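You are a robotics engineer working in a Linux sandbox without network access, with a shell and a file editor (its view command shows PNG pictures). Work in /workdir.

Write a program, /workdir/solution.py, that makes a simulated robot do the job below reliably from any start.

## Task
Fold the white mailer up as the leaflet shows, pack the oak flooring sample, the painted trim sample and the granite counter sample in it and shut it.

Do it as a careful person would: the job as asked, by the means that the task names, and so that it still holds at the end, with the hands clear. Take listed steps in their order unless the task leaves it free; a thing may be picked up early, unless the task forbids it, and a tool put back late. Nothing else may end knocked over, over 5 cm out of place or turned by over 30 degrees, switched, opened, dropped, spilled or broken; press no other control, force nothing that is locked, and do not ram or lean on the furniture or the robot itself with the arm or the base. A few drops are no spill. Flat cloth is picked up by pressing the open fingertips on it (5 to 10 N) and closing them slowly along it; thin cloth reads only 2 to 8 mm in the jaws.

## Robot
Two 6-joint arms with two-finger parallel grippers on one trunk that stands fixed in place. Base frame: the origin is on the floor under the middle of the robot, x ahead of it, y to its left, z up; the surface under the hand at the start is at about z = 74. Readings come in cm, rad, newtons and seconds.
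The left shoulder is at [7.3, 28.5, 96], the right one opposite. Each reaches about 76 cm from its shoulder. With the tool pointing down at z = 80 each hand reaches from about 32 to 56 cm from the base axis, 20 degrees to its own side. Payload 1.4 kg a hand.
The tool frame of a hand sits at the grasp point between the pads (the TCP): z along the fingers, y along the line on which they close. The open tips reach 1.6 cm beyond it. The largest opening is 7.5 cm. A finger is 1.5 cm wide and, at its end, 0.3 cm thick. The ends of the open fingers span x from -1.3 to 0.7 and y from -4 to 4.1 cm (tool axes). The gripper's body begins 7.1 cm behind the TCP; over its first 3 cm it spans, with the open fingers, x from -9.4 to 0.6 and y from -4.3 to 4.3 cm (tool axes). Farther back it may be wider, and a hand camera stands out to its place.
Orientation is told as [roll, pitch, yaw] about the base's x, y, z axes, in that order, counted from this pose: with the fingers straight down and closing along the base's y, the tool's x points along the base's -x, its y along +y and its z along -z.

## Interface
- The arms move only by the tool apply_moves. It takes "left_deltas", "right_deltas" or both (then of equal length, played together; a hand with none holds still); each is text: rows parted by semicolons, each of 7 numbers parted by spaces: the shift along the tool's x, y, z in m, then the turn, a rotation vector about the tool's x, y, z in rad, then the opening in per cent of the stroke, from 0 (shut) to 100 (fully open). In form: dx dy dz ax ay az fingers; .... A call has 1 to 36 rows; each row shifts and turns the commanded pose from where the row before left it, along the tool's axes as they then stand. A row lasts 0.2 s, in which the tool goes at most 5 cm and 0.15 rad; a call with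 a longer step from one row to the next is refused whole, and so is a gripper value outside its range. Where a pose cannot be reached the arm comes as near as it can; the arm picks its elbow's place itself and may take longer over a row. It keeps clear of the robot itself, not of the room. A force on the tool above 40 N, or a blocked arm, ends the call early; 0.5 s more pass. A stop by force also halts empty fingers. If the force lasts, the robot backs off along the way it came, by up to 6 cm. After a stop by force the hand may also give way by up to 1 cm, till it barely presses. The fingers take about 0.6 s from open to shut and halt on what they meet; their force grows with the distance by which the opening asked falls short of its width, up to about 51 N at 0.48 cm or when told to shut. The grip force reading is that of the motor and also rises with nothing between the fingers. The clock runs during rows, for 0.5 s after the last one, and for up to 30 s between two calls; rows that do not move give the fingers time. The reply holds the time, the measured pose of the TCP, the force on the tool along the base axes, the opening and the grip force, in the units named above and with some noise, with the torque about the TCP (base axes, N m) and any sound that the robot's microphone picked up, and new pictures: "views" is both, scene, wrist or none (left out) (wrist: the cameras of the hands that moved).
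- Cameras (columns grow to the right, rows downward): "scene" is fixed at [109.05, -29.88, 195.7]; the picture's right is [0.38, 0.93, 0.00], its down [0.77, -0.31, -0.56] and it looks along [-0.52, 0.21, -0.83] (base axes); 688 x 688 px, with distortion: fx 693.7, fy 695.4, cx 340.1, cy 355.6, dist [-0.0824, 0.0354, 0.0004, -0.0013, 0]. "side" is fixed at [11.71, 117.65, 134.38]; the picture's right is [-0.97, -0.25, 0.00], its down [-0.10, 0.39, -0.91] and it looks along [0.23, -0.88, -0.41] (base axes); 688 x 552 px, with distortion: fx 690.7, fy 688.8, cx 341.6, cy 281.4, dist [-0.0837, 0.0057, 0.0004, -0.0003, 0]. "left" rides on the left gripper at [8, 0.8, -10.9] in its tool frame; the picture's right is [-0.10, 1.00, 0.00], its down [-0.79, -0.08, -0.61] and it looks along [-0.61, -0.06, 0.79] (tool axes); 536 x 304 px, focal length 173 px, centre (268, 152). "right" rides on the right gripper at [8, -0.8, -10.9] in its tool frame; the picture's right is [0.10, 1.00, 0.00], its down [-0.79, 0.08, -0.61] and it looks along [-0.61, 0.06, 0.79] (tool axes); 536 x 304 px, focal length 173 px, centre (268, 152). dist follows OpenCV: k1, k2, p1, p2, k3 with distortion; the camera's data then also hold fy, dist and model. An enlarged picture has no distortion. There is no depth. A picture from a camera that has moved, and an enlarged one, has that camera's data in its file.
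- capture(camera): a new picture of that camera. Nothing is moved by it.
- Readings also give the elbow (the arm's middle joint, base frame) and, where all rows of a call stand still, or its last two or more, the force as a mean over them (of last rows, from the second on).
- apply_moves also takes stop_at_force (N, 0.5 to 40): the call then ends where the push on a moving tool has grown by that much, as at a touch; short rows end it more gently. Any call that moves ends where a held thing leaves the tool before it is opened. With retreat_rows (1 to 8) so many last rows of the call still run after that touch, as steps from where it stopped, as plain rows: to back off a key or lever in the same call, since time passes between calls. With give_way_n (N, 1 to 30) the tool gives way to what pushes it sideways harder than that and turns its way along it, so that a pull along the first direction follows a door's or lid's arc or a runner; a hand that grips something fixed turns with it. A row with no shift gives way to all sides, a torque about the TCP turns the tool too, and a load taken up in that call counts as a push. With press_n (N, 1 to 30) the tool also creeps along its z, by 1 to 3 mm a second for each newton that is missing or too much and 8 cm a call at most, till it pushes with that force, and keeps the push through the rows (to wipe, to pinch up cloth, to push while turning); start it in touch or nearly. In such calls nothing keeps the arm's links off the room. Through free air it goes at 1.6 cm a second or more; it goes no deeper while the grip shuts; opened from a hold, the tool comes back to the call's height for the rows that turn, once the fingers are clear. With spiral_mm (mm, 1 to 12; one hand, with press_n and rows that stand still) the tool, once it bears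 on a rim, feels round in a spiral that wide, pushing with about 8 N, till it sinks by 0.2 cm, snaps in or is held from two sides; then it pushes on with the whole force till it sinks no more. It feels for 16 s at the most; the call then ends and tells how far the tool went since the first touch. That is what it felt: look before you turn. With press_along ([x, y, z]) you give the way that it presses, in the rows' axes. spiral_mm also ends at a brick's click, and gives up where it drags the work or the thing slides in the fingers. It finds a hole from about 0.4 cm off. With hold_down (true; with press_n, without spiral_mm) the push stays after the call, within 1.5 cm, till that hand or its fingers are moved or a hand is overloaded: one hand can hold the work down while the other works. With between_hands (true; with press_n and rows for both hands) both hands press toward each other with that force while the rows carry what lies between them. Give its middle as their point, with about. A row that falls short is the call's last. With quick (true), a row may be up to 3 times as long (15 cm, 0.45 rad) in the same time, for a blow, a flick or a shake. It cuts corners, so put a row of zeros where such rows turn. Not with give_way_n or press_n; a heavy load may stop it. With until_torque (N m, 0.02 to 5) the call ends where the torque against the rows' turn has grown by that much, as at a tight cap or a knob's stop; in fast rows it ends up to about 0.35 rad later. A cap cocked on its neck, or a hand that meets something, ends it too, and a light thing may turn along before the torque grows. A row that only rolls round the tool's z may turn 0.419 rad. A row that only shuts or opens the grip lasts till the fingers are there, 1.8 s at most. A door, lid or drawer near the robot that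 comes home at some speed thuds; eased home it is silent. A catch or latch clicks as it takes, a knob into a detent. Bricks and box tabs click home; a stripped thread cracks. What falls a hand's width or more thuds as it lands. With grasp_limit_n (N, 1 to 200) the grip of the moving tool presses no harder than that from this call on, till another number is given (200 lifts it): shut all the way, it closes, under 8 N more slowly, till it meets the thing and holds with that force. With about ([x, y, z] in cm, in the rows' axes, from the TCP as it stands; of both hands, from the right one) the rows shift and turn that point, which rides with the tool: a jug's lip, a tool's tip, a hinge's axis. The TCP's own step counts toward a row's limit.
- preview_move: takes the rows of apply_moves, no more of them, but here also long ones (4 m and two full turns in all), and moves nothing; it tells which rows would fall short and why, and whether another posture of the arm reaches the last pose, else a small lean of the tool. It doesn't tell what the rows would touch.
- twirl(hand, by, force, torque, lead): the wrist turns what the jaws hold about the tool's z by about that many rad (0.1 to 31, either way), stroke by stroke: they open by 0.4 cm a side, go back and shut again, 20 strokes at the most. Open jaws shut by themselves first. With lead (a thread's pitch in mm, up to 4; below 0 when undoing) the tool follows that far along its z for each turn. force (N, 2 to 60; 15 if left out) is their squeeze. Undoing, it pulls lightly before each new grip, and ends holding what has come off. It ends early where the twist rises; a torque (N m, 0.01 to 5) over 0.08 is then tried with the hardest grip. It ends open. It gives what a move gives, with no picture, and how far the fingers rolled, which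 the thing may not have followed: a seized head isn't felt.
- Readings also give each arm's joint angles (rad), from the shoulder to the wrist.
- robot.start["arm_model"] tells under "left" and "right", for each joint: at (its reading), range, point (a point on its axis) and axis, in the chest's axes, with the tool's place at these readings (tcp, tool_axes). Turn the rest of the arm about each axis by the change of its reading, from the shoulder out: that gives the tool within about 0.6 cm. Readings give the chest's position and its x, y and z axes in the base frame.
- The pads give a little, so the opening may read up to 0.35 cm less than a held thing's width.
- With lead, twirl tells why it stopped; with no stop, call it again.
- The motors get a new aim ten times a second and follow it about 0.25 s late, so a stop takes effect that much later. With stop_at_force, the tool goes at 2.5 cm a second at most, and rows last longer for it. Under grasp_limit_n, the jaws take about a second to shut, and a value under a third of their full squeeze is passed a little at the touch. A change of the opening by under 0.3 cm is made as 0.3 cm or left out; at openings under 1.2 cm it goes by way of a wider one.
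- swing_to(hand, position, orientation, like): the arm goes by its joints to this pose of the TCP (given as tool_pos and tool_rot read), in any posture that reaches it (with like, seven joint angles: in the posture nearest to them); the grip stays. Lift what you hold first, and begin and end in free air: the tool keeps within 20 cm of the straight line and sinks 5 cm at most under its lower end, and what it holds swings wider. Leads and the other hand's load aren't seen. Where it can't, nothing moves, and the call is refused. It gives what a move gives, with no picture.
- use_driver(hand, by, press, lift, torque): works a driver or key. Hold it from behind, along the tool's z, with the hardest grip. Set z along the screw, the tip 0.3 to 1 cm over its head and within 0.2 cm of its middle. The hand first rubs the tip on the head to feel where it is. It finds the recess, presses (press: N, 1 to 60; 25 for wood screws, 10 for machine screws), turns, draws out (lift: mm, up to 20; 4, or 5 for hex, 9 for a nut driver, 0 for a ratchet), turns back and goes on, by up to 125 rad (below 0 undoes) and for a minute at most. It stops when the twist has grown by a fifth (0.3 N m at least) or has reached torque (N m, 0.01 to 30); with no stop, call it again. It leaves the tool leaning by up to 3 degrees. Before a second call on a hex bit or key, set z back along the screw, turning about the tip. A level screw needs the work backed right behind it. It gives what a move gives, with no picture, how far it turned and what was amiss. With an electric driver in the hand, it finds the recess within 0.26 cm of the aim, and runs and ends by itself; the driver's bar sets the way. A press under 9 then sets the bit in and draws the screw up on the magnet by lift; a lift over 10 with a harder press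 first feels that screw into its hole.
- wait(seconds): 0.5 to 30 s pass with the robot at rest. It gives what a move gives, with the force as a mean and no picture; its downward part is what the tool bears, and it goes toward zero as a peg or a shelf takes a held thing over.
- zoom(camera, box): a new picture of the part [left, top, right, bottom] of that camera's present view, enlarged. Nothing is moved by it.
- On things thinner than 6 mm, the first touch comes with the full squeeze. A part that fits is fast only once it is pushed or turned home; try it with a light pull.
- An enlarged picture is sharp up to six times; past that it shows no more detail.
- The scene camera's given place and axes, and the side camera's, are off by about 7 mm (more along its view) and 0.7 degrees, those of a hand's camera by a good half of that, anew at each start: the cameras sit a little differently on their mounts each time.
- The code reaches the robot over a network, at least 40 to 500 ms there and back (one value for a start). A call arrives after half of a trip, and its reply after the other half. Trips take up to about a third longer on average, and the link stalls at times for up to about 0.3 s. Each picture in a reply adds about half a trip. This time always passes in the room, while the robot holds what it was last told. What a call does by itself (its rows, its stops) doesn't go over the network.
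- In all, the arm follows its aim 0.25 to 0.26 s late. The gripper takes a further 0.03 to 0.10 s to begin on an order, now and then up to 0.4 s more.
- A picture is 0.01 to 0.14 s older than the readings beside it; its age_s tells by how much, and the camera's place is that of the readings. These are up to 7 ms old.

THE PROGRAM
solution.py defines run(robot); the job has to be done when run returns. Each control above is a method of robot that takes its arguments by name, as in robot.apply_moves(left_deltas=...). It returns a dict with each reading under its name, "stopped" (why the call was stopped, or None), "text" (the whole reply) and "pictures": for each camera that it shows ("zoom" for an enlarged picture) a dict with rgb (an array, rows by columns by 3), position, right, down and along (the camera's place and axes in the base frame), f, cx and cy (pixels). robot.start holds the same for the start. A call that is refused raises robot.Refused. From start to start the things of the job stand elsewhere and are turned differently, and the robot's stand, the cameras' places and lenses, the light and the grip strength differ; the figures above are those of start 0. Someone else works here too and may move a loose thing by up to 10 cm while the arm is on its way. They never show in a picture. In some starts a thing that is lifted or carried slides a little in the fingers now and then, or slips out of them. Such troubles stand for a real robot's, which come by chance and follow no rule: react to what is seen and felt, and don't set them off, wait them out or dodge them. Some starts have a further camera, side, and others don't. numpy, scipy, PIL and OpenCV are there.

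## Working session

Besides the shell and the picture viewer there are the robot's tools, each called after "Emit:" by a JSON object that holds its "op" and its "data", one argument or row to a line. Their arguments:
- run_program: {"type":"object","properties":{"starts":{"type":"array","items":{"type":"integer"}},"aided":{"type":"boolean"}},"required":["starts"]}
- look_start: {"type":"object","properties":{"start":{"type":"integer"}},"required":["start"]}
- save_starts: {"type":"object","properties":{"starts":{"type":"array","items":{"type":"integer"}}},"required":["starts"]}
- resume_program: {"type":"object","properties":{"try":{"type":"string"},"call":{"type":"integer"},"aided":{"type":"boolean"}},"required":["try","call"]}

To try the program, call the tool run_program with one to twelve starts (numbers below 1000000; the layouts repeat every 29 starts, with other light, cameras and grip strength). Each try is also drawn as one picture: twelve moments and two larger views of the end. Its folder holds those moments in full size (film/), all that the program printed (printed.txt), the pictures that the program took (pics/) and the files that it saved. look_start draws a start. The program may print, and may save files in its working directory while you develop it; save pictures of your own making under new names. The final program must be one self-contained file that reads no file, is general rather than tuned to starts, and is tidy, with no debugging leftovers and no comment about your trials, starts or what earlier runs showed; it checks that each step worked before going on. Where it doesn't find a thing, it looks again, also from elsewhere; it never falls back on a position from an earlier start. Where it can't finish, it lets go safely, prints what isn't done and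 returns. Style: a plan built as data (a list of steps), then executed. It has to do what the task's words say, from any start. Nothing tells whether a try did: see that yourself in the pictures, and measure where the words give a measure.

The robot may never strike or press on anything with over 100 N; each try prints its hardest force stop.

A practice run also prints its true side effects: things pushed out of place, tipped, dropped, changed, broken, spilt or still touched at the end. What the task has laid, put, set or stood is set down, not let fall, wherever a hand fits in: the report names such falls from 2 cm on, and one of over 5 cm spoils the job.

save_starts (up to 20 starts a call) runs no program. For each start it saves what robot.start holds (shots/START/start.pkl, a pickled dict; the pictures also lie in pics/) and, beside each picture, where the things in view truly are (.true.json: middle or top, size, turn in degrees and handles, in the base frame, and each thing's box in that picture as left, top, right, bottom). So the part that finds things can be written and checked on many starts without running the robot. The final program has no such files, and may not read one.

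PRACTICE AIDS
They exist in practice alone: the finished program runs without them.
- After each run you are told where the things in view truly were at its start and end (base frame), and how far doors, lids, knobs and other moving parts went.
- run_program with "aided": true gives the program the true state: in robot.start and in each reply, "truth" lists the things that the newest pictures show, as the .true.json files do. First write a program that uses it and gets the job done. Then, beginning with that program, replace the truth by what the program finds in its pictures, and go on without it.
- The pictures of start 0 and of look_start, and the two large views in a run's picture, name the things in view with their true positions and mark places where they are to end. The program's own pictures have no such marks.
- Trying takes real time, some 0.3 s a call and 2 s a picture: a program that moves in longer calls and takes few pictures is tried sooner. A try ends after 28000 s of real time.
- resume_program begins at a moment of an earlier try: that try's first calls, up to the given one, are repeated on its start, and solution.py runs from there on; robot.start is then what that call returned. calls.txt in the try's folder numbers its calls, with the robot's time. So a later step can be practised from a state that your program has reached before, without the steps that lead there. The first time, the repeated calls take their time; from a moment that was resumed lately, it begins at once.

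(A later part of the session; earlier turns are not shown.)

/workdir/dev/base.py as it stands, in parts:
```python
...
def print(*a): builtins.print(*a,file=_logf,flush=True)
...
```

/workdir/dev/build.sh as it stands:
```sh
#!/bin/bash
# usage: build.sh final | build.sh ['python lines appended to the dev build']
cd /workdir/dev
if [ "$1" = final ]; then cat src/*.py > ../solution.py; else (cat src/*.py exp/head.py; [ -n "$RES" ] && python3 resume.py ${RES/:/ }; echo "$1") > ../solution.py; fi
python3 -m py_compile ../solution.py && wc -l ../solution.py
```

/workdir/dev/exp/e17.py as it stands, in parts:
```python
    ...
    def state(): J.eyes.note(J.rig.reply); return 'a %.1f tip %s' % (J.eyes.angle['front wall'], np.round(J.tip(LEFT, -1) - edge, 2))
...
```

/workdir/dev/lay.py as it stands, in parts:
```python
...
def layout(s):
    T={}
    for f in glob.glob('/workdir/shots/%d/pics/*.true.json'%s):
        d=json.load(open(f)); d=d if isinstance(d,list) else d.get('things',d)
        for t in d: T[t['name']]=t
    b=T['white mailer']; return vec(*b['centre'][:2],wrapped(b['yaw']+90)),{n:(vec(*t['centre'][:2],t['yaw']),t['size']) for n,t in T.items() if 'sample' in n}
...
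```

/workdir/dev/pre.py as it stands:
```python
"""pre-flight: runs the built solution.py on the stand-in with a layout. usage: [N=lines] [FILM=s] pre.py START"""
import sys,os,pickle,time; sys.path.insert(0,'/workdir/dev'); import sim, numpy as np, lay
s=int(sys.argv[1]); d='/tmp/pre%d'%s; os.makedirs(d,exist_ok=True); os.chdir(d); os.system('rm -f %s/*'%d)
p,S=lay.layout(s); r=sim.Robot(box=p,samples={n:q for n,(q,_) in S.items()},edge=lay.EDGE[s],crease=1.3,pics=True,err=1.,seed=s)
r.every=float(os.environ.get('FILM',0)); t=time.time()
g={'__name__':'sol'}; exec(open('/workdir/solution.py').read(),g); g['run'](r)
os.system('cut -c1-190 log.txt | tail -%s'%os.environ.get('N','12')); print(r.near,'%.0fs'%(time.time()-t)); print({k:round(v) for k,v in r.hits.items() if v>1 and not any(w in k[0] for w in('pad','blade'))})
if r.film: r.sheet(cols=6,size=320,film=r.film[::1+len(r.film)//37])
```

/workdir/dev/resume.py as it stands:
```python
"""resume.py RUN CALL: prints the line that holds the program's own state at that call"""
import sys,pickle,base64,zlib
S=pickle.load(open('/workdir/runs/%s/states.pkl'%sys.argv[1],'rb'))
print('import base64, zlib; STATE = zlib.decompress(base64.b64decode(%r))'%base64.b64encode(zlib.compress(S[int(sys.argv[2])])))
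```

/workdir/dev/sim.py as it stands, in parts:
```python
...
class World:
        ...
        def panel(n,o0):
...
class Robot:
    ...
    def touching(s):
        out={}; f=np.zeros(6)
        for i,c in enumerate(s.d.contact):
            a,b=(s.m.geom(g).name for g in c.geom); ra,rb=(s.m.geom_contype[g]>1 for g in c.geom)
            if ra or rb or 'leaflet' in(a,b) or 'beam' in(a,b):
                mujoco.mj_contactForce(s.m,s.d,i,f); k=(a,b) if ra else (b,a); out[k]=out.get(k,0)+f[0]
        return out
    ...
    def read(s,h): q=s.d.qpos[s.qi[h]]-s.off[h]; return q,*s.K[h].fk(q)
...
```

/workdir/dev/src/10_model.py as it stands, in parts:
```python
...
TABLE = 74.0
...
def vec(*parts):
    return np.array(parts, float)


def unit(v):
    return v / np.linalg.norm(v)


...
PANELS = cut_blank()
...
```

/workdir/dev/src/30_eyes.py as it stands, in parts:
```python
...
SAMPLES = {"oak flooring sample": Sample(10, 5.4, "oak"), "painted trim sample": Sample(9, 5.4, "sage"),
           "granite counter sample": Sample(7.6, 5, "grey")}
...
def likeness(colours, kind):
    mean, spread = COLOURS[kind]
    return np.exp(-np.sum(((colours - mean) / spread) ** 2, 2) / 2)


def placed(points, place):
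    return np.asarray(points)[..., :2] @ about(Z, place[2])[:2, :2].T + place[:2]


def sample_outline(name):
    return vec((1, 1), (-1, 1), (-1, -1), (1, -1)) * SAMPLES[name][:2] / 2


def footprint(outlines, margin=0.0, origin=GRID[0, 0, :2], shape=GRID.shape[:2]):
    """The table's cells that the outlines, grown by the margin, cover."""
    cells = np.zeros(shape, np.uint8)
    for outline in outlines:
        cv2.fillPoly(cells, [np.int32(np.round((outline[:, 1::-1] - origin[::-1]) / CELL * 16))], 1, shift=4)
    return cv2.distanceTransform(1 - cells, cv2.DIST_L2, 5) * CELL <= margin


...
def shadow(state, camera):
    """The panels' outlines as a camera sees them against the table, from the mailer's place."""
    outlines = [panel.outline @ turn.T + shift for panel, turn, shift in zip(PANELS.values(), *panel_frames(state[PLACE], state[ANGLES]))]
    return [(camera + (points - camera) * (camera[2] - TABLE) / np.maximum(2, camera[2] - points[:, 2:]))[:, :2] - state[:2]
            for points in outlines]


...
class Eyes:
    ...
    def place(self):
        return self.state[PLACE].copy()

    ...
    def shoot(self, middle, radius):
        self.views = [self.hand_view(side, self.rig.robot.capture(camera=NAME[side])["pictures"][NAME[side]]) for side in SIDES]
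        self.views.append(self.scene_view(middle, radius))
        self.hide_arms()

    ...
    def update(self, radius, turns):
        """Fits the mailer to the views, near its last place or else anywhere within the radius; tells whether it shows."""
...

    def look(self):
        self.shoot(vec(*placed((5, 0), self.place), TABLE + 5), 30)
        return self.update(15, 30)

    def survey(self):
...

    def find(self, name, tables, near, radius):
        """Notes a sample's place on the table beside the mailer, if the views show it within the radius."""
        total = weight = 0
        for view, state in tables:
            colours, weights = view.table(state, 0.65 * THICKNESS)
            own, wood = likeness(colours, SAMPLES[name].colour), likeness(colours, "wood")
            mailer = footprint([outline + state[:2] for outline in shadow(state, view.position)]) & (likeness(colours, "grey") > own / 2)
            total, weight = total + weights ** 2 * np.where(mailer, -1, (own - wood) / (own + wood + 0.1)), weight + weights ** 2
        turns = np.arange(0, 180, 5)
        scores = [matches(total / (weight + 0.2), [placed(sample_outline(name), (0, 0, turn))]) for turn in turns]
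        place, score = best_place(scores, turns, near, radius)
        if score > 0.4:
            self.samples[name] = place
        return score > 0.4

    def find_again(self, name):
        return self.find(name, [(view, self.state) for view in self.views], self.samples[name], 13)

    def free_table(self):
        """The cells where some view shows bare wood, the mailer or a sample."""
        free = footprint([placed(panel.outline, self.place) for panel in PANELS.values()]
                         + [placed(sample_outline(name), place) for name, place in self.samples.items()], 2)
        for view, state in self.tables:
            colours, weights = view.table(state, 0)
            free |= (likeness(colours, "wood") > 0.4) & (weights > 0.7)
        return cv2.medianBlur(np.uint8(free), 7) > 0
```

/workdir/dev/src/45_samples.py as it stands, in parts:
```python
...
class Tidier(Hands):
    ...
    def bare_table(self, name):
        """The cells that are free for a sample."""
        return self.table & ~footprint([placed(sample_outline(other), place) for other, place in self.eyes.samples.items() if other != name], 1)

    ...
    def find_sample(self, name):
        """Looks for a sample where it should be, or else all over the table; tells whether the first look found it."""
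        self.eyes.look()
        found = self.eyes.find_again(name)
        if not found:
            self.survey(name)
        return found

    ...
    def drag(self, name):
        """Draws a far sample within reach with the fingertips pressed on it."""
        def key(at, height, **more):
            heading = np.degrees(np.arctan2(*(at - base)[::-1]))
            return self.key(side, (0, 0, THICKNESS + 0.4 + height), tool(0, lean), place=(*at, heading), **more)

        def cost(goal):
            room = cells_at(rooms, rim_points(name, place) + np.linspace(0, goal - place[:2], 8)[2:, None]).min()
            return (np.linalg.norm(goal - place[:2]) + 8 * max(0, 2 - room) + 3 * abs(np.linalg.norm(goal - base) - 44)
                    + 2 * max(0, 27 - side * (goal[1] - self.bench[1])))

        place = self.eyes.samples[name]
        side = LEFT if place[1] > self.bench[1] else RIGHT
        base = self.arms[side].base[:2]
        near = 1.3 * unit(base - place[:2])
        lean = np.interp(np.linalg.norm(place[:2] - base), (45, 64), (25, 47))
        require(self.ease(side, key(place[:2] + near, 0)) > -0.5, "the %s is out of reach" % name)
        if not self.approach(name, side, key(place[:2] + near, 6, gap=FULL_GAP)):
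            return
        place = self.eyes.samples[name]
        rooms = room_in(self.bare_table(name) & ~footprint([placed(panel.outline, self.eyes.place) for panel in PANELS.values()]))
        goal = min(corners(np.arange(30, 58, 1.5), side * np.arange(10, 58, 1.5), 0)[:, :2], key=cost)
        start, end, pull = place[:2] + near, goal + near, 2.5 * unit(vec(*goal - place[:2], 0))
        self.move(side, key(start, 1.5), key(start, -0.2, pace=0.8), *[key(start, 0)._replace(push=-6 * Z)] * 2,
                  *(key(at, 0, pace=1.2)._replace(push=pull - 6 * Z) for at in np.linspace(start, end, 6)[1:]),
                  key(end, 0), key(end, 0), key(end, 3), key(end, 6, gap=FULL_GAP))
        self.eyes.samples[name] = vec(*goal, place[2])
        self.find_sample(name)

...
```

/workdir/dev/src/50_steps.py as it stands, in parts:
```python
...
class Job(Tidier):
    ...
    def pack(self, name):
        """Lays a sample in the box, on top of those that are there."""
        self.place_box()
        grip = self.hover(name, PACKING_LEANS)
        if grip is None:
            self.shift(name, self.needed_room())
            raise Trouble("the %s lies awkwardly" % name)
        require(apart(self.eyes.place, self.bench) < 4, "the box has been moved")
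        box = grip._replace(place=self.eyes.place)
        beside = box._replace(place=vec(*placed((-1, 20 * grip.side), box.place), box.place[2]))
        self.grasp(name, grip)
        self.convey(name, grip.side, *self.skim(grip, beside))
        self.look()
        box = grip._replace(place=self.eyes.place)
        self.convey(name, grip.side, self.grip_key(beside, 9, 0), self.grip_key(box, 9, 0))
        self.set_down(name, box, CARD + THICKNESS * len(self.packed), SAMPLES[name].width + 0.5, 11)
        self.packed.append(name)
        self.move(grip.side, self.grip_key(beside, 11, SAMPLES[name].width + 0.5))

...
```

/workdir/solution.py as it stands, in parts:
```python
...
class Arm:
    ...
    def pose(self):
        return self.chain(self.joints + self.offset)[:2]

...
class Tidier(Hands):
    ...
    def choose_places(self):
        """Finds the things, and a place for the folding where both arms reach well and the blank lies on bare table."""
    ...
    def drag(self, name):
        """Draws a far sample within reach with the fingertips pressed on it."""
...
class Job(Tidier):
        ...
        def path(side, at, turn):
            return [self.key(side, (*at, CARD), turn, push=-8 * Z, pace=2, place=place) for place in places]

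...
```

```bash
cd /workdir/dev; python3 - <<'E'
import re
p='src/30_eyes.py'; s=open(p).read()
s=s.replace('''    def look(self):
        self.shoot(vec(*placed((5, 0), self.place), TABLE + 5), 30)
        return self.update(15, 30)
''','''    def look(self, sample=None):
        """Looks at the mailer, and at the table round a sample as well."""
        middle, radius = vec(*placed((5, 0), self.place), TABLE + 5), 30
        if sample:
            beyond = vec(*self.samples[sample][:2], TABLE) - middle
            more = max(0, np.linalg.norm(beyond) + 14 - radius) / 2
            middle, radius = middle + more * unit(beyond), radius + more
        self.shoot(middle, radius)
        return self.update(15, 30)
''')
s=s.replace('''            mailer = footprint([outline + state[:2] for outline in shadow(state, view.position)]) & (likeness(colours, "grey") > own / 2)
            total, weight = total + weights ** 2 * np.where(mailer, -1, (own - wood) / (own + wood + 0.1)), weight + weights ** 2
''','''            taken = footprint([outline + state[:2] for outline in shadow(state, view.position)]) & (likeness(colours, "grey") > own / 2)
            for other in self.samples.keys() - {name}:
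                taken |= footprint([self.outline(other)], 1) & (likeness(colours, SAMPLES[other].colour) > own / 2)
            total, weight = total + weights ** 2 * np.where(taken, -1, (own - wood) / (own + wood + 0.1)), weight + weights ** 2
''')
s=s.replace('''    def find(self, name, tables, near, radius):''','''    def outline(self, name):
        return placed(sample_outline(name), self.samples[name])

    def find(self, name, tables, near, radius):''')
s=s.replace('''        free = footprint([placed(panel.outline, self.place) for panel in PANELS.values()]
                         + [placed(sample_outline(name), place) for name, place in self.samples.items()], 2)''','''        free = footprint([placed(panel.outline, self.place) for panel in PANELS.values()] + list(map(self.outline, self.samples)), 2)''')
s=s.replace('''        return self.find(name, [(view, self.state) for view in self.views], self.samples[name], 13)''','''        return self.find(name, [(view, self.state) for view in self.views], self.samples[name], radius)''').replace("def find_again(self, name):","def find_again(self, name, radius=13):")
open(p,'w').write(s)
p='src/45_samples.py'; s=open(p).read()
s=s.replace('''        self.eyes.look()
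        found = self.eyes.find_again(name)''','''        self.eyes.look(name)
        found = self.eyes.find_again(name)''')
s=s.replace('''        return self.table & ~footprint([placed(sample_outline(other), place) for other, place in self.eyes.samples.items() if other != name], 1)''','''        return self.table & ~footprint([self.eyes.outline(other) for other in self.eyes.samples if other != name], 1)''')
s=s.replace('''        self.packed.append(name)''','''XX''')
open(p,'w').write(s)
E
sed -i 's/def find_again(self, name, radius=13):/def find_again(self, name):/; s/self.samples\[name\], radius)/self.samples[name], 13)/' src/30_eyes.py
grep -n "packed" src/*.py; ./build.sh "STOP='crease the left back'"; GAP=1 N=45 python3 pre.py 11
```

```text
src/45_samples.py:42:        self.packed, self.way_back = [], []
src/50_steps.py:288:        self.set_down(name, box, CARD + THICKNESS * len(self.packed), SAMPLES[name].width + 0.5, 11)
src/50_steps.py:289:        self.packed.append(name)
src/60_plan.py:47:    print("The mailer is folded, packed and shut.")
1799 ../solution.py
     find paint [ 68.  -26.  115.8] d [-0.1  0.2  0.9]
  L63 c256 t307 find_sample<drag q0.86 [ 42.4  -3.4 -11.1] d [-0.  -0.  -0.1]
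     find paint [ 66.  -26.5 117.5] d [-2.1 -0.3  2.6]
  TROUBLE the painted trim sample is still in the way @ make_room call 256 | l tip [-15.5  14.8  23.9] gap 7.50 F [-0.4  0.2 -0. ] | r tip [15.5 25.3  8. ] gap 7.50 F [-1.1  0.5 -3. ]
  L64 c260 t310 back_off q0.86 [ 42.4  -3.4 -11.1] d [-0.  -0.  -0.1]
== make room for the folding attempt 3 call 260 t310
  L65 c264 t312 find_sample<approach q0.84 [ 42.4  -3.4 -11.1] d [-0.  -0.  -0.1]
     find paint [ 67.9 -26.1 118.6] d [-0.2  0.1  3.7]
  L66 c268 t320 find_sample<drag q0.86 [ 42.4  -3.4 -11.1] d [-0.  -0.  -0.1]
     find paint [ 66.  -26.5 117.5] d [-2.1 -0.3  2.6]
  L67 c272 t322 find_sample<approach q0.85 [ 42.4  -3.4 -11.1] d [-0.  -0.  -0.1]
     find paint [ 68.  -26.  115.8] d [-0.1  0.2  0.9]
  L68 c276 t330 find_sample<drag q0.86 [ 42.4  -3.4 -11.1] d [-0.  -0.  -0.1]
     find paint [ 66.  -26.5 117.5] d [-2.1 -0.3  2.6]
  L69 c280 t332 find_sample<approach q0.85 [ 42.4  -3.4 -11.1] d [-0.  -0.  -0.1]
     find paint [ 68.  -25.9 115. ] d [-0.1  0.2  0.1]
  L70 c284 t340 find_sample<drag q0.86 [ 42.4  -3.4 -11.1] d [-0.  -0.  -0.1]
     find paint [ 66.  -26.5 117.5] d [-2.1 -0.3  2.6]
  L71 c288 t342 find_sample<approach q0.85 [ 42.4  -3.4 -11.1] d [-0.  -0.  -0.1]
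     find paint [ 68.  -25.9 115. ] d [-0.1  0.2  0.1]
  L72 c292 t349 find_sample<drag q0.86 [ 42.4  -3.4 -11.1] d [-0.   0.  -0.1]
     find paint [ 66.  -26.5 117.5] d [-2.1 -0.3  2.8]
  L73 c296 t352 find_sample<approach q0.85 [ 42.4  -3.4 -11. ] d [-0.   0.  -0.1]
     find paint [ 68.  -25.9 115. ] d [-0.1  0.2  0.3]
  L74 c300 t359 find_sample<drag q0.86 [ 42.3  -3.4 -11.1] d [-0.1  0.  -0.1]
     find paint [ 66.  -26.5 117.5] d [-2.1 -0.3  2.8]
  L75 c304 t362 find_sample<approach q0.85 [ 42.3  -3.4 -11. ] d [-0.1  0.  -0. ]
     find paint [ 67.9 -26.  117.5] d [-0.2  0.2  2.8]
  L76 c308 t369 find_sample<drag q0.87 [ 42.4  -3.4 -11.1] d [-0.   0.  -0.1]
     find paint [ 66.5 -26.5 115. ] d [-1.6 -0.3  0.5]
  L77 c312 t372 find_sample<approach q0.86 [ 42.4  -3.4 -11.1] d [-0.   0.  -0.1]
     find paint [ 68.  -25.9 115. ] d [-0.1  0.3  0.5]
  L78 c316 t379 find_sample<drag q0.87 [ 42.4  -3.4 -11.1] d [-0.   0.  -0.1]
     find paint [ 66.  -26.5 117.5] d [-2.1 -0.3  3. ]
  L79 c320 t382 find_sample<approach q0.86 [ 42.3  -3.4 -11. ] d [-0.1  0.  -0. ]
     find paint [ 68.  -25.9 115. ] d [-0.1  0.2  0.5]
  L80 c324 t389 find_sample<drag q0.87 [ 42.3  -3.4 -11.1] d [-0.1  0.  -0.1]
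     find paint [ 66.  -26.5 117.5] d [-2.1 -0.3  3.2]
  L81 c328 t392 find_sample<approach q0.85 [ 42.3  -3.4 -11. ] d [-0.1  0.  -0. ]
     find paint [ 67.9 -25.9 111.9] d [-0.1  0.2 -2.4]
  L82 c332 t399 find_sample<drag q0.87 [ 42.3  -3.4 -11.1] d [-0.1  0.  -0.1]
     find paint [ 66.5 -26.5 115. ] d [-1.6 -0.3  1. ]
  TROUBLE the painted trim sample is still in the way @ make_room call 332 | l tip [-15.4  14.8  23.9] gap 7.50 F [-0.2  0.1 -0. ] | r tip [15.2 23.8  8. ] gap 7.50 F [-1.1  0.5 -3. ]
== let go call 332 t399
END t401 calls 333
Could not make room for the folding: the painted trim sample is still in the way. Not done: make room for the folding; lay out the blank; crease the left back ear; crease the left inner wall; crease the right back ear; crease the right inner wall; stand the front wall up; fold the right front ear in; fold the left front ear in; raise the back wall; roll the left side over and lock it; roll the right side over and lock it; stand the box free; pack the oak flooring sample; pack the painted trim sample; pack the granite counter sample; fold the tuck; fold the wings; shut the lid.
{} 98s
{}
```

```bash
cd /workdir/dev; head -24 /tmp/pre11/log.txt | cut -c1-170; grep -n "sample" sim.py | head -30
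```

```text
== find the mailer and the samples call 0 t0
  L0 c4 t4 survey<choose_places q0.86 [ 41.9  -3.2 -11. ] d [-0.5  0.2  0. ]
  L1 c8 t7 survey<choose_places q0.84 [ 42.2  -3.3 -11. ] d [-0.2  0.1 -0. ]
     find oak f [ 57.2  37.  155. ] d [-0.3  0.  -1. ]
     find paint [ 72. -24. 115.] d [-0.6  0.2 -2. ]
     find grani [ 46.  -35.3 106.7] d [-0.4  0.3 -1.3]
     work [37.5  0.   0. ] bench [38.5  0.   0. ]
== make room for the folding call 8 t7
  L2 c12 t11 find_sample<approach q0.84 [ 42.2  -3.3 -11.1] d [-0.2  0.1 -0.1]
     find paint [ 72.5 -24.2 117.5] d [-0.1 -0.1  0.5]
  L3 c16 t19 find_sample<drag q0.86 [ 42.3  -3.3 -11. ] d [-0.1  0.1  0. ]
     find paint [ 66.4 -26.2 115.8] d [-1.9 -0.1 -1.2]
  L4 c20 t22 find_sample<approach q0.86 [ 42.3  -3.3 -11. ] d [-0.1  0.1  0. ]
     find paint [ 68.1 -25.7 121.5] d [-0.2  0.4  4.5]
  L5 c24 t29 find_sample<drag q0.87 [ 42.4  -3.3 -11. ] d [-0.   0.1  0. ]
     find paint NONE d [-14.3  -4.9   4.5]
  L6 c28 t33 survey<find_sample q0.85 [ 42.4  -3.3 -11. ] d [-0.   0.1  0. ]
  L7 c32 t36 survey<find_sample q0.84 [ 42.4  -3.4 -11. ] d [-0.  0. -0.]
     find paint [ 67.5 -25.8 125.4] d [-0.7  0.3  8.4]
  L8 c36 t40 find_sample<approach q0.85 [ 42.4  -3.4 -11. ] d [-0.  0. -0.]
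     find paint [ 68.1 -25.8 121.2] d [-0.2  0.3  4.2]
  L9 c40 t48 find_sample<drag q0.87 [ 42.4  -3.4 -11. ] d [-0.  0. -0.]
     find paint [ 66.  -26.5 120. ] d [-2.3 -0.4  3.2]
  L10 c44 t50 find_sample<approach q0.86 [ 42.4  -3.4 -11. ] d [-0.  0. -0.]
16:SAMPLES={'oak flooring sample':((10,5.4,1.6),.06,(134, 83, 45)),'painted trim sample':((9,5.4,1.6),.045,(118, 116, 76)),'granite counter sample':((7.6,5,1.6),.164,(123, 104, 75))}
19:    def __init__(s,box,samples,edge=26.,mu_card=.4,mu_pad=1.,mu_fin=1.,mu_table=.35):
56:        for n,(x,y,yaw,*z) in samples.items():
102:    def __init__(s,box=(38,0,0),samples=None,edge=26.,seed=0,err=0.,crease=.75,pics=False,**kw):
103:        if samples is None: samples={'oak flooring sample':(48,36,30),'painted trim sample':(52,-35,100),'granite counter sample':(38,-38,10)}
104:        s.w=World(box,samples,edge,**kw); s.m,s.d=m,d=s.w.m,s.w.d; i=m.joint('floor').dofadr[0]; m.dof_armature[i:i+3]=.15; m.dof_armature[i+3:i+6]=.001; mujoco.mj_setConst(m,d); s.rng=rng=np.random.default_rng(seed); s.K={h:Kin(SIDE[h]) for h in HANDS}; s.names=list(samples); s.pics=pics
```

```bash
cd /workdir/dev; sed -n 100,215p sim.py | cut -c1-330
```

```text
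class Robot:
    Refused=Refused
    def __init__(s,box=(38,0,0),samples=None,edge=26.,seed=0,err=0.,crease=.75,pics=False,**kw):
        if samples is None: samples={'oak flooring sample':(48,36,30),'painted trim sample':(52,-35,100),'granite counter sample':(38,-38,10)}
        s.w=World(box,samples,edge,**kw); s.m,s.d=m,d=s.w.m,s.w.d; i=m.joint('floor').dofadr[0]; m.dof_armature[i:i+3]=.15; m.dof_armature[i+3:i+6]=.001; mujoco.mj_setConst(m,d); s.rng=rng=np.random.default_rng(seed); s.K={h:Kin(SIDE[h]) for h in HANDS}; s.names=list(samples); s.pics=pics
        s.qi={h:np.array([m.joint(h[0]+str(i)).qposadr[0] for i in range(6)]) for h in HANDS}; s.vi={h:np.array([m.joint(h[0]+str(i)).dofadr[0] for i in range(6)]) for h in HANDS}
        s.fq={h:[m.joint(h[0]+f).qposadr[0] for f in'pn'] for h in HANDS}; s.fv={h:[m.joint(h[0]+f).dofadr[0] for f in'pn'] for h in HANDS}
        s.off={h:err*rng.normal(size=6)*np.radians([.3,.3,.4,.8,.6,.8]) for h in HANDS}; s.mount={h:(err*rng.normal(size=3)*.2,err*rng.normal(size=3)*.004) for h in HANDS}
        s.cmd={'left':(np.array([27,0.,95]),R0),'right':(np.array([27,-28.,99]),R0)}; s.aim={h:s.K[h].ik(*s.cmd[h])[0] for h in HANDS}; s.servo={h:s.aim[h].copy() for h in HANDS}
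        s.g={h:7.5 for h in HANDS}; s.gs=dict(s.g); s.lim={h:35. for h in HANDS}
        for h in HANDS: d.qpos[s.qi[h]]=s.aim[h]+s.off[h]; d.qpos[s.fq[h]]=.0375
        s.cn=list(s.w.len); s.cj=np.array([m.joint(n).id for n in s.cn]); s.cq=m.jnt_qposadr[s.cj]; s.cl=np.array([s.w.len[n] for n in s.cn]); n=len(s.cn)
        s.org=np.zeros(n); s.sg=np.ones(n); s.set=np.zeros(n); s.emax=np.zeros(n); s.Mc=crease; s.locked=set(); s.sounds=[]; s.film=[]; s.every=0; s.hits={}; s.near={}; s.calls=0
        s.own={h:[m.geom(g).id for g in s.w.meshes if g[0]==h[0] and m.geom(g).contype[0] in(2,4) and g[1:] not in('sh','up','elb','ppad','npad')] for h in HANDS}
        mujoco.mj_forward(m,d); s.tick(10); s.start=s.reply('both')
    STATE='cmd aim servo g gs lim org sg set emax locked'.split()
    def save(s): return pickle.dumps(({k:getattr(s,k) for k in s.STATE},s.d.qpos.copy(),s.d.time))
    def load(s,b):
        a,q,t=pickle.loads(b); s.__dict__.update(a); s.d.qpos[:]=q; s.d.time=t; mujoco.mj_forward(s.m,s.d); s.tick(2)
    def angles(s): return dict(zip(s.cn,np.degrees(s.d.qpos[s.cq])))
    def tick(s,n=1):
        m,d=s.m,s.d
        for _ in range(n):
            th=np.degrees(d.qpos[s.cq]); rest=s.org+s.sg*s.set; fl=s.sg*(th-rest)<-8; s.org[fl]=rest[fl]; s.sg[fl]*=-1; s.set[fl]=0
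            e=s.sg*(th-s.org); s.set=np.where(e>8,np.maximum(s.set,np.minimum(.5*e-1,e-8)),s.set); s.set+=np.where((e>8)&(s.set<.6*e),(.6*e-s.set)*.02/4,0); s.emax=np.maximum(s.emax,np.abs(th))
            k=s.Mc*s.cl/np.maximum(10,.5*s.emax)*57.3/100; rest=s.org+s.sg*s.set; A=dict(zip(s.cn,th))
            for c in'LR':
                if c not in s.locked and A['outer'+c]>82 and A['top'+c]+A['inner'+c]+A['outer'+c]>265 and A['top'+c]>75: s.locked.add(c); s.sounds.append('click, click')
                if c in s.locked:
                    for n in('outer','top','inner'): i=s.cn.index(n+c); k[i]=4; rest[i]=90
            m.jnt_stiffness[s.cj]=k; m.qpos_spring[s.cq]=np.radians(rest)
            for h in HANDS: s.servo[h]+=(s.aim[h]-s.servo[h])*.14; s.gs[h]+=np.clip(s.g[h]-s.gs[h],-.25,.25)
            for h in HANDS:
                w=d.qpos[s.fq[h]].sum()*100
                for n in GRIPS:
                    e=m.equality(h[0]+n).id
                    if s.gs[h]>.4: d.eq_active[e]=0
                    elif not d.eq_active[e] and .2<w<.4 and s.gs[h]<.01 and s.lim[h]>20:
                        T=s.touching()
                        if T.get((h[0]+'ppad',n),0)>10 and T.get((h[0]+'npad',n),0)>10:
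                            a,b=m.body(h[0]+'tool').id,m.body(n).id; Ra,Rb=d.xmat[a].reshape(3,3),d.xmat[b].reshape(3,3)
                            m.eq_data[e,:3]=Rb.T@(d.xpos[a]-d.xpos[b]); m.eq_data[e,3:6]=0; m.eq_data[e,6:10]=np.roll(Rot.from_matrix(Ra.T@Rb).as_quat(),1); d.eq_active[e]=1
            welded={h:any(d.eq_active[m.equality(h[0]+n).id] for n in GRIPS) for h in HANDS}
            for _ in range(5):
                for h in HANDS:
                    d.qfrc_applied[s.vi[h]]=KP*(s.servo[h]+s.off[h]-d.qpos[s.qi[h]]); w=d.qpos[s.fq[h]].sum()*100
                    d.qfrc_applied[s.fv[h]]=np.clip(106*(s.gs[h]-w-(.5 if s.gs[h]<.01 else 0)),-(3 if welded[h] else s.lim[h]),51)
                mujoco.mj_step(m,d,2)
            if s.every and int(d.time/s.every)!=int((d.time-.02)/s.every): s.snap()
    def snap(s,tag=''): s.film.append((s.d.time,tag,s.d.qpos.copy()))
    def touching(s):
        out={}; f=np.zeros(6)
        for i,c in enumerate(s.d.contact):
            a,b=(s.m.geom(g).name for g in c.geom); ra,rb=(s.m.geom_contype[g]>1 for g in c.geom)
            if ra or rb or 'leaflet' in(a,b) or 'beam' in(a,b):
                mujoco.mj_contactForce(s.m,s.d,i,f); k=(a,b) if ra else (b,a); out[k]=out.get(k,0)+f[0]
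        return out
    def gap(s,moving=HANDS):
        '''smallest gaps: hand-hand, hand-elbow, hand-beam; a moving arm at its commanded pose, the other as it stands'''
        best={'hh':(6,'',''),'el':(16,'',''),'beam':(6,'','')}; B=s.m.geom('beam').id; X=s.d.geom_xpos; rb=s.m.geom_rbound; q0=s.d.qpos.copy()
        for h in (*moving,None):
            s.d.qpos[:]=q0
            if h: s.d.qpos[s.qi[h]]=s.aim[h]
            mujoco.mj_kinematics(s.m,s.d)
            P=[('hh',a,b) for a in s.own['left'] for b in s.own['right']]+[('beam',a,B) for k in HANDS for a in s.own[k]]+[('el',a,s.m.geom(o+n).id) for k,o in zip(HANDS,'rl') for a in s.own[k] for n in('up','elb') if s.m.geom(a).name[1:]!='fore']
            for lo,k,a,b in sorted((((X[a][0]-rb[a])*100-13 if b==B else (np.linalg.norm(X[a]-X[b])-rb[a]-rb[b])*100),k,a,b) for k,a,b in P):
                if lo<best[k][0]:
                    x=s.dist(s.m.geom(a).name,s.m.geom(b).name)
                    if x<best[k][0]: best[k]=(float(round(x,1)),s.m.geom(a).name,s.m.geom(b).name)
        return best
    def dist(s,a,b):
        from scipy.optimize import nnls
        A,B=(s.w.meshes[n]@s.w.pose(n)[1].T+s.w.pose(n)[0] for n in(a,b)); c=A.mean(0); M=np.vstack([np.hstack([(A-c).T,(c-B).T]),1e3*np.r_[np.ones(len(A)),np.zeros(len(B))],1e3*np.r_[np.zeros(len(A)),np.ones(len(B))]])
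        return nnls(M,np.array([0,0,0,1e3,1e3]))[1]
    def read(s,h): q=s.d.qpos[s.qi[h]]-s.off[h]; return q,*s.K[h].fk(q)
    def force(s,h):
        q,p,R=s.read(h); J=s.K[h].jac(q,p); J[:3]/=100; t=KP*(s.servo[h]-q)-KD*s.d.qvel[s.vi[h]]; return -np.linalg.solve(J@J.T+1e-4*np.eye(6),J@t)
    def truth(s):
        p,R=s.w.pose('floor'); T=[{'name':'white mailer','centre':list(p),'yaw':np.degrees(np.arctan2(R[1,0],R[0,0]))-90,'tilt':np.degrees(np.arccos(min(1,R[2,2])))}]
        N={'fear':'front ear','bear':'back ear','outer':'outer wall','top':'wall top','inner':'inner wall','wing':'lid wing','front':'front wall','back':'back wall','lid':'lid','tuck':'tuck flap'}
        for n,a in s.angles().items(): T.append({'name':'white mailer '+(N[n] if n in N else {'L':'left ','R':'right '}[n[-1]]+N[n[:-1]]),'now':a})
        for n in s.names: p,R=s.w.pose(n.split()[0]); T.append({'name':n,'centre':list(p),'yaw':np.degrees(np.arctan2(R[1,0],R[0,0])),'size':SAMPLES[n][0]})
        return T
    def camera(s,name):
        if name in HANDS:
            k=SIDE[name]; c=np.array([8,.8*k,-10.9]); C=np.array([[-.1*k,1,0],[-.79,-.08*k,-.61],[-.61,-.06*k,.79]]).T; C=Rot.from_matrix(C).as_matrix()
            _,p,R=s.read(name); pt,Rt=s.w.pose(name[0]+'rail'); dp,dr=s.mount[name]; nom=(p+R@c,R@C); tr=(pt+Rt@(c+dp),Rt@rv(dr)@C); f,W,H=173,536,304
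        else:
            pos=np.array([109,-30,196.]); al=np.array([36,0,74])-pos; al/=np.linalg.norm(al); r=np.cross(al,[0,0,1]); r/=np.linalg.norm(r); nom=tr=(pos,np.c_[r,np.cross(al,r),al]); f,W,H=690,688,688
        return nom,tr,f,W,H
    def picture(s,name,box=None):
        nom,tr,f,W,H=s.camera(name); cx,cy=W/2,H/2
        if box is not None: k=min(W/(box[2]-box[0]),H/(box[3]-box[1])); f*=k; cx=(cx-box[0])*k; cy=(cy-box[1])*k; W,H=int((box[2]-box[0])*k),int((box[3]-box[1])*k)
        rgb=cv2.resize(s.w.draw(*tr,2*f,2*W,2*H,2*cx+.5,2*cy+.5,False),(W,H),interpolation=cv2.INTER_AREA) if s.pics else np.zeros((H,W,3),'u1')
        return dict(rgb=rgb,position=nom[0],right=nom[1][:,0],down=nom[1][:,1],along=nom[1][:,2],f=f,cx=cx,cy=cy)
    def reply(s,views=None,stopped=None,**ex):
        s.calls+=1; r={'t':round(s.d.time,1),'stopped':stopped,'heard':', '.join(s.sounds),'text':' '.join(s.sounds)+''.join('\n%s: %s short by 0.3 cm'%x for x in ex.items()),'pictures':{},'truth':s.truth(),**ex}; s.sounds=[]
        for h in HANDS:
            q,p,R=s.read(h); F=s.force(h); k=-SIDE[h]; w=s.d.qpos[s.fq[h]].sum()*100
            r.update({h+'_tool_pos':list(np.round(p,2)),h+'_tool_rot':list(Rot.from_matrix(R@R0).as_euler('xyz')),h+'_force':[round(float(x),1) for x in F[:3]],h+'_wrist_torque':list(F[3:]),h+'_gripper_width':round(float(w),2),h+'_gripper_force':float(abs(s.d.qfrc_applied[s.fv[h][0]])),h+'_joint angles':[k*q[0],q[1],0,q[2],q[3],
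        for c in{'both':('scene','side','left','right'),'scene':('scene','side'),'wrist':HANDS}.get(views,()): r['pictures'][c]=s.picture(c)
        return r
    def apply_moves(s,left_deltas=None,right_deltas=None,views=None,stop_at_force=None,grasp_limit_n=None,quick=False):
        rows={h:np.array([r.split() for r in t.split(';')],float) for h,t in(('left',left_deltas),('right',right_deltas)) if t}; n=len(next(iter(rows.values()))); k=3 if quick else 1
        for h,r in rows.items():
            if len(r)!=n or n>36 or np.linalg.norm(r[:,:3],axis=1).max()>.0501*k or np.linalg.norm(r[:,3:6],axis=1).max()>.1501*k or r[:,6].min()<0 or r[:,6].max()>100: raise Refused('bad rows')
            if grasp_limit_n: s.lim[h]=min(35,grasp_limit_n)
        s.tick(12); ex={}; stopped=None; F0={h:s.force(h)[:3] for h in rows}
        for i in range(n):
            a={h:s.cmd[h] for h in rows}; N=10
            if stop_at_force: N=max(10,int(max(np.linalg.norm(r[i,:3]) for r in rows.values())*100/2.5/.02))
            for j in range(1,N+1):
                for h,r in rows.items():
                    p,R=a[h]; p=p+R@r[i,:3]*100*j/N; R=R@rv(r[i,3:6]*j/N); q,mg=s.K[h].ik(p,R); s.cmd[h]=(p,R); s.g[h]=r[i,6]*.075
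                    if mg<0: ex[h+' hand out of reach, approached as far as the arm can']='row %d q %s margin %.2f'%(i+1,np.round(q,2),mg); q=np.clip(q,s.K[h].lo,s.K[h].hi)
                    s.aim[h]=q
```

```bash
cd /workdir/dev; cat > d1.py <<'E'
import sys,os; sys.path.insert(0,'/workdir/dev'); import sim, numpy as np, lay
os.chdir('/tmp'); s=11
p,S=lay.layout(s); r=sim.Robot(box=p,samples={n:q for n,(q,_) in S.items()},edge=lay.EDGE[s],crease=1.3,pics=True,err=1.,seed=s)
g={'__name__':'sol'}; exec(open('/workdir/solution.py').read(),g)
R=g['Tap'](r); J=g['Job'](R); J.choose_places()
t0=r.tick
n=[0]
def tick(k=1):
    for _ in range(k):
        t0(1); n[0]+=1
        if n[0]%15==0 and r.touching(): print(round(r.d.time,1),np.round(r.w.pose('painted')[0],1),np.round(r.w.pose('rrail')[0],1),{k:round(v,1) for k,v in r.touching().items()})
r.tick=tick
J.drag('painted trim sample'); J.drag('painted trim sample')
E
python3 d1.py 2>&1 | tail -40
```

```text
12.9 [ 72.6 -24.2  74.8] [ 70.  -24.7  77.1] {('rppad', 'painted'): np.float64(0.9), ('rpblade', 'painted'): np.float64(3.6)}
13.2 [ 72.4 -24.2  74.8] [ 69.6 -24.8  77.1] {('rppad', 'painted'): np.float64(0.0), ('rpblade', 'painted'): np.float64(0.1), ('rnpad', 'painted'): np.float64(0.0), ('rnblade', 'painted'): np.float64(0.0)}
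13.5 [ 71.4 -24.5  74.8] [ 68.1 -25.1  77.1] {('rppad', 'painted'): np.float64(1.7), ('rpblade', 'painted'): np.float64(6.6), ('rnpad', 'painted'): np.float64(0.0), ('rnblade', 'painted'): np.float64(0.0)}
13.8 [ 68.3 -26.1  76.7] [ 65.2 -26.2  75.5] {('rppad', 'table'): np.float64(0.0), ('rpblade', 'table'): np.float64(2.8)}
14.7 [ 68.3 -26.1  76.7] [ 61.4 -26.8  75.5] {('rpblade', 'table'): np.float64(10.5)}
15.0 [ 68.3 -26.1  76.7] [ 60.  -27.1  75.5] {('rppad', 'table'): np.float64(0.0), ('rpblade', 'table'): np.float64(5.9)}
23.7 [ 68.3 -26.1  76.7] [ 64.8 -26.2  75.6] {('rpblade', 'table'): np.float64(3.7)}
24.0 [ 68.3 -26.1  76.7] [ 64.7 -26.2  75.6] {('rpblade', 'table'): np.float64(5.7)}
25.2 [ 68.3 -26.1  76.7] [ 58.7 -28.   75.6] {('rppad', 'table'): np.float64(0.0), ('rpblade', 'table'): np.float64(0.0), ('rnpad', 'table'): np.float64(0.0), ('rnblade', 'table'): np.float64(9.9)}
26.1 [ 68.3 -26.1  76.7] [ 54.3 -29.6  75.6] {('rppad', 'table'): np.float64(0.0), ('rpblade', 'table'): np.float64(0.0), ('rnpad', 'table'): np.float64(0.0), ('rnblade', 'table'): np.float64(5.9)}
26.4 [ 68.3 -26.1  76.7] [ 52.9 -30.1  75.6] {('rnblade', 'table'): np.float64(5.7)}
```

```bash
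cd /workdir/dev; python3 - <<'E'
import lay, numpy as np
for s in range(29):
    p,S=lay.layout(s); out=[]
    for n,(q,_) in S.items():
        b=np.array([6,30*np.sign(q[1]-p[1])]); r=np.linalg.norm(q[:2]-b); a=np.degrees(np.arctan2(*(q[:2]-b)[::-1]))
        out.append('%s(%.0f,%.0f) r%.0f a%.0f'%(n[:3],q[0],q[1],r,(q[2]-a+90)%180-90))
    print(s,p,' '.join(out))
E
```

```text
0 [ 31.9 -15.1  21. ] oak(44,31) r38 a78 pai(50,-42) r46 a25 gra(29,-40) r25 a35
1 [27.4 -9.  24. ] oak(46,24) r41 a65 pai(50,-26) r44 a-21 gra(32,-36) r27 a26
2 [28.7 -6.6  4. ] oak(36,26) r31 a77 pai(54,-32) r48 a-52 gra(47,-44) r43 a78
3 [29.7  3.5 -2. ] oak(41,31) r35 a55 pai(38,-40) r33 a-69 gra(48,-21) r44 a-18
4 [31.4 -7.4 -7. ] oak(33,26) r27 a33 pai(50,-46) r47 a64 gra(28,-42) r25 a-28
5 [ 41.1  -4.9 -19. ] oak(60,30) r54 a-79 pai(57,-32) r51 a46 gra(40,-34) r35 a34
6 [ 46.6  -1.5 -35. ] oak(54,34) r48 a-76 pai(54,-38) r49 a-77 gra(33,-34) r27 a26
7 [36.2 -7.3 -5. ] oak(52,19) r48 a25 pai(50,-34) r44 a51 gra(33,-38) r28 a-31
8 [ 27.7   2.4 -28. ] oak(26,43) r24 a-70 pai(42,-40) r38 a-63 gra(27,-29) r21 a29
9 [42.3 -3.1  8. ] oak(52,43) r47 a-40 pai(63,-23) r58 a-85 gra(66,-35) r61 a-64
10 [ 38.4 -13.7   2. ] oak(52,16) r49 a-62 pai(55,-35) r49 a-36 gra(48,-46) r45 a23
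11 [ 42.4  -3.4 -11. ] oak(58,37) r52 a-32 pai(73,-24) r67 a-68 gra(46,-36) r41 a-64
12 [43.  -4.9 18. ] oak(51,34) r45 a-2 pai(68,-21) r62 a-47 gra(55,-44) r51 a-33
13 [ 39.1  -1.  -37. ] oak(34,29) r28 a-12 pai(48,-38) r43 a7 gra(30,-37) r25 a41
14 [ 41.3  10.7 -11. ] oak(39,47) r37 a-57 pai(64,-12) r61 a-21 gra(45,-21) r40 a27
15 [ 27.5 -10.3 -26. ] oak(34,34) r28 a79 pai(46,-38) r41 a-49 gra(26,-34) r21 a-4
16 [ 44.5   0.8 -13. ] oak(56,37) r50 a23 pai(56,-35) r50 a-38 gra(68,-23) r63 a-11
17 [42.9 -3.2  2. ] oak(37,32) r31 a-20 pai(43,-41) r38 a-75 gra(56,-28) r51 a-6
18 [ 44.2 -13.9  -6. ] oak(47,25) r41 a-22 pai(61,-42) r56 a-62 gra(48,-51) r47 a77
19 [ 36.2 -24.5 -47. ] oak(71,-20) r82 a70 pai(38,-56) r42 a13 gra(9,-47) r17 a4
20 [46.   8.7 11. ] oak(54,47) r51 a40 pai(69,-14) r65 a32 gra(50,-25) r44 a12
21 [42.6 -1.4 -4. ] oak(47,40) r42 a-89 pai(32,-21) r28 a59 gra(52,-38) r47 a43
22 [ 42.2   9.3 -19. ] oak(46,39) r41 a-14 pai(53,-21) r48 a39 gra(40,-26) r34 a-15
23 [ 42.8  -4.4 -17. ] oak(57,27) r51 a-61 pai(68,-28) r62 a-34 gra(55,-40) r50 a-35
24 [41.   3.7 -1. ] oak(59,36) r54 a-4 pai(62,-28) r57 a46 gra(37,-32) r31 a-88
25 [39.4  3.9 -9. ] oak(41,39) r36 a-52 pai(53,-32) r47 a11 gra(56,-18) r51 a-88
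26 [ 38.7   8.5 -15. ] oak(40,41) r35 a16 pai(46,-35) r41 a-19 gra(49,-20) r44 a-59
27 [33.1  4.4 10. ] oak(48,39) r43 a6 pai(50,-36) r45 a49 gra(52,-16) r48 a-24
28 [ 34.7  -6.1 -25. ] oak(44,28) r38 a-16 pai(48,-53) r48 a43 gra(55,-32) r49 a78
```

```bash
cd /workdir/dev; python3 - <<'E'
p='src/45_samples.py'; s=open(p).read()
s=s.replace('''        near = 1.3 * unit(base - place[:2])
        lean = np.interp(np.linalg.norm(place[:2] - base), (45, 64), (25, 47))
''','''        distance = np.linalg.norm(place[:2] - base)
        near, lean = np.interp(distance, (63, 69), (-0.6, 1.2)) * unit(base - place[:2]), np.interp(distance, (45, 64), (25, 48))
''')
s=s.replace('''*[key(start, 0)._replace(push=-6 * Z)] * 2,
                  *(key(at, 0, pace=1.2)._replace(push=pull - 6 * Z) for at in np.linspace(start, end, 6)[1:]),''','''*[key(start, 0)._replace(push=-10 * Z)] * 3,
                  *(key(start + (end - start) * share ** 2, 0, pace=1.2)._replace(push=pull - 10 * Z) for share in np.linspace(0.1, 1, 10)),''')
open(p,'w').write(s)
E
./build.sh "STOP='crease the left back'"; python3 d1.py 2>&1 | cut -c1-200 | sed 's/np.float64//g' | head -30;  GAP=1 N=25 python3 pre.py 11
```

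```text
1799 ../solution.py
12.9 [ 72.6 -24.2  74.8] [ 70.8 -24.5  77.1] {('rppad', 'painted'): (5.3), ('rpblade', 'painted'): (9.8), ('rnpad', 'painted'): (3.5), ('rnblade', 'painted'): (
13.2 [ 72.6 -24.2  74.8] [ 70.8 -24.5  77.1] {('rppad', 'painted'): (3.0), ('rpblade', 'painted'): (5.3), ('rnpad', 'painted'): (2.0), ('rnblade', 'painted'): (
13.5 [ 72.5 -24.2  74.8] [ 70.7 -24.5  77.1] {('rppad', 'painted'): (2.9), ('rpblade', 'painted'): (5.5), ('rnpad', 'painted'): (1.7), ('rnblade', 'painted'): (
13.8 [ 71.4 -24.6  74.1] [ 69.8 -24.7  76.3] {('rppad', 'painted'): (0.0), ('rpblade', 'painted'): (0.0), ('rnpad', 'painted'): (0.0), ('rnblade', 'painted'): (
14.4 [ 67.9 -26.1  73.6] [ 67.1 -26.3  75.9] {('rppad', 'painted'): (0.0), ('rpblade', 'painted'): (14.9), ('rnpad', 'painted'): (0.0), ('rnblade', 'painted'): 
14.7 [ 66.5 -26.5  73.7] [ 65.9 -26.7  76. ] {('rppad', 'painted'): (0.0), ('rpblade', 'painted'): (7.7), ('rnpad', 'painted'): (0.0), ('rnblade', 'painted'): (
15.0 [ 65.1 -27.   73.4] [ 64.3 -27.1  75.7] {('rppad', 'painted'): (0.0), ('rpblade', 'painted'): (11.9), ('rnpad', 'painted'): (0.0), ('rnblade', 'painted'): 
15.6 [ 62.4 -28.1  73.4] [ 61.7 -28.1  75.8] {('rppad', 'painted'): (0.0), ('rpblade', 'painted'): (0.0), ('rnpad', 'painted'): (0.0), ('rnblade', 'painted'): (
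15.9 [ 61.2 -28.6  73.5] [ 60.4 -28.5  75.8] {('rppad', 'painted'): (0.0), ('rpblade', 'painted'): (7.5), ('rnpad', 'painted'): (0.0), ('rnblade', 'painted'): (
16.2 [ 59.9 -29.1  73.4] [ 58.9 -29.1  75.8] {('rpblade', 'painted'): (7.3)}
17.1 [ 55.4 -30.6  73.6] [ 54.4 -30.5  75.8] {('rppad', 'painted'): (0.0), ('rpblade', 'painted'): (9.3), ('rnpad', 'painted'): (0.0), ('rnblade', 'painted'): (
17.4 [ 53.9 -31.   73.4] [ 52.9 -31.   75.7] {('rnblade', 'painted'): (12.2)}
Traceback (most recent call last):
  File "/workdir/dev/d1.py", line 13, in <module>
    J.drag('painted trim sample'); J.drag('painted trim sample')
    ~~~~~~^^^^^^^^^^^^^^^^^^^^^^^
  File "<string>", line 1206, in drag
  File "<string>", line 886, in move
  File "<string>", line 291, in move
sol.Trouble: force right 59
== find the mailer and the samples call 0 t0
  L0 c4 t4 survey<choose_places q0.86 [ 41.9  -3.2 -11. ] d [-0.5  0.2  0. ]
  L1 c8 t7 survey<choose_places q0.84 [ 42.2  -3.3 -11. ] d [-0.2  0.1 -0. ]
     find oak f [ 57.2  37.  155. ] d [-0.3  0.  -1. ]
     find paint [ 72. -24. 115.] d [-0.6  0.2 -2. ]
     find grani [ 46.  -35.3 106.7] d [-0.4  0.3 -1.3]
     work [37.5  0.   0. ] bench [38.5  0.   0. ]
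== make room for the folding call 8 t7
  L2 c12 t11 find_sample<approach q0.84 [ 42.2  -3.3 -11.1] d [-0.2  0.1 -0.1]
     find paint [ 72.4 -24.2 115.8] d [-0.2  0.  -1.2]
  TROUBLE force right 59 @ make_room>shift>drag>move>move call 13 | l tip [-15.1  14.4  23.8] gap 7.50 F [-3.7  2.8 -2.5] | r tip [15.5 25.5  0.8] gap -0.01 F [-0.9 -0.3 -1.8]
  L3 c17 t21 back_off q0.87 [ 42.3  -3.3 -11. ] d [-0.1  0.1  0. ]
== make room for the folding attempt 1 call 17 t21
  L4 c21 t24 find_sample<approach q0.85 [ 42.3  -3.3 -11. ] d [-0.1  0.1  0. ]
     find paint [ 65.1 -34.6  30. ] d [0.9 1.  0.9]
== lay out the blank call 21 t24
  L5 c25 t28 reach<slide_blank q0.89 [ 42.3  -3.3 -11. ] d [-0.1  0.1  0. ]
  L6 c29 t34 slide_blank<lay_out_blank q0.87 [38.5  0.5 -1.4] d [-0.1  0.  -0. ]
  L7 c33 t36 reach<slide_blank q0.89 [38.5  0.5 -1.4] d [-0.1  0.  -0. ]
  L8 c37 t40 slide_blank<lay_out_blank q0.88 [37.3 -0.4  0.3] d [-0.1  0.  -0. ]
STOP
END t40 calls 37
{} 12s
{}
```

```bash
cd /workdir/dev; ./build.sh "TRIES=4"
```

```text
1799 ../solution.py
```

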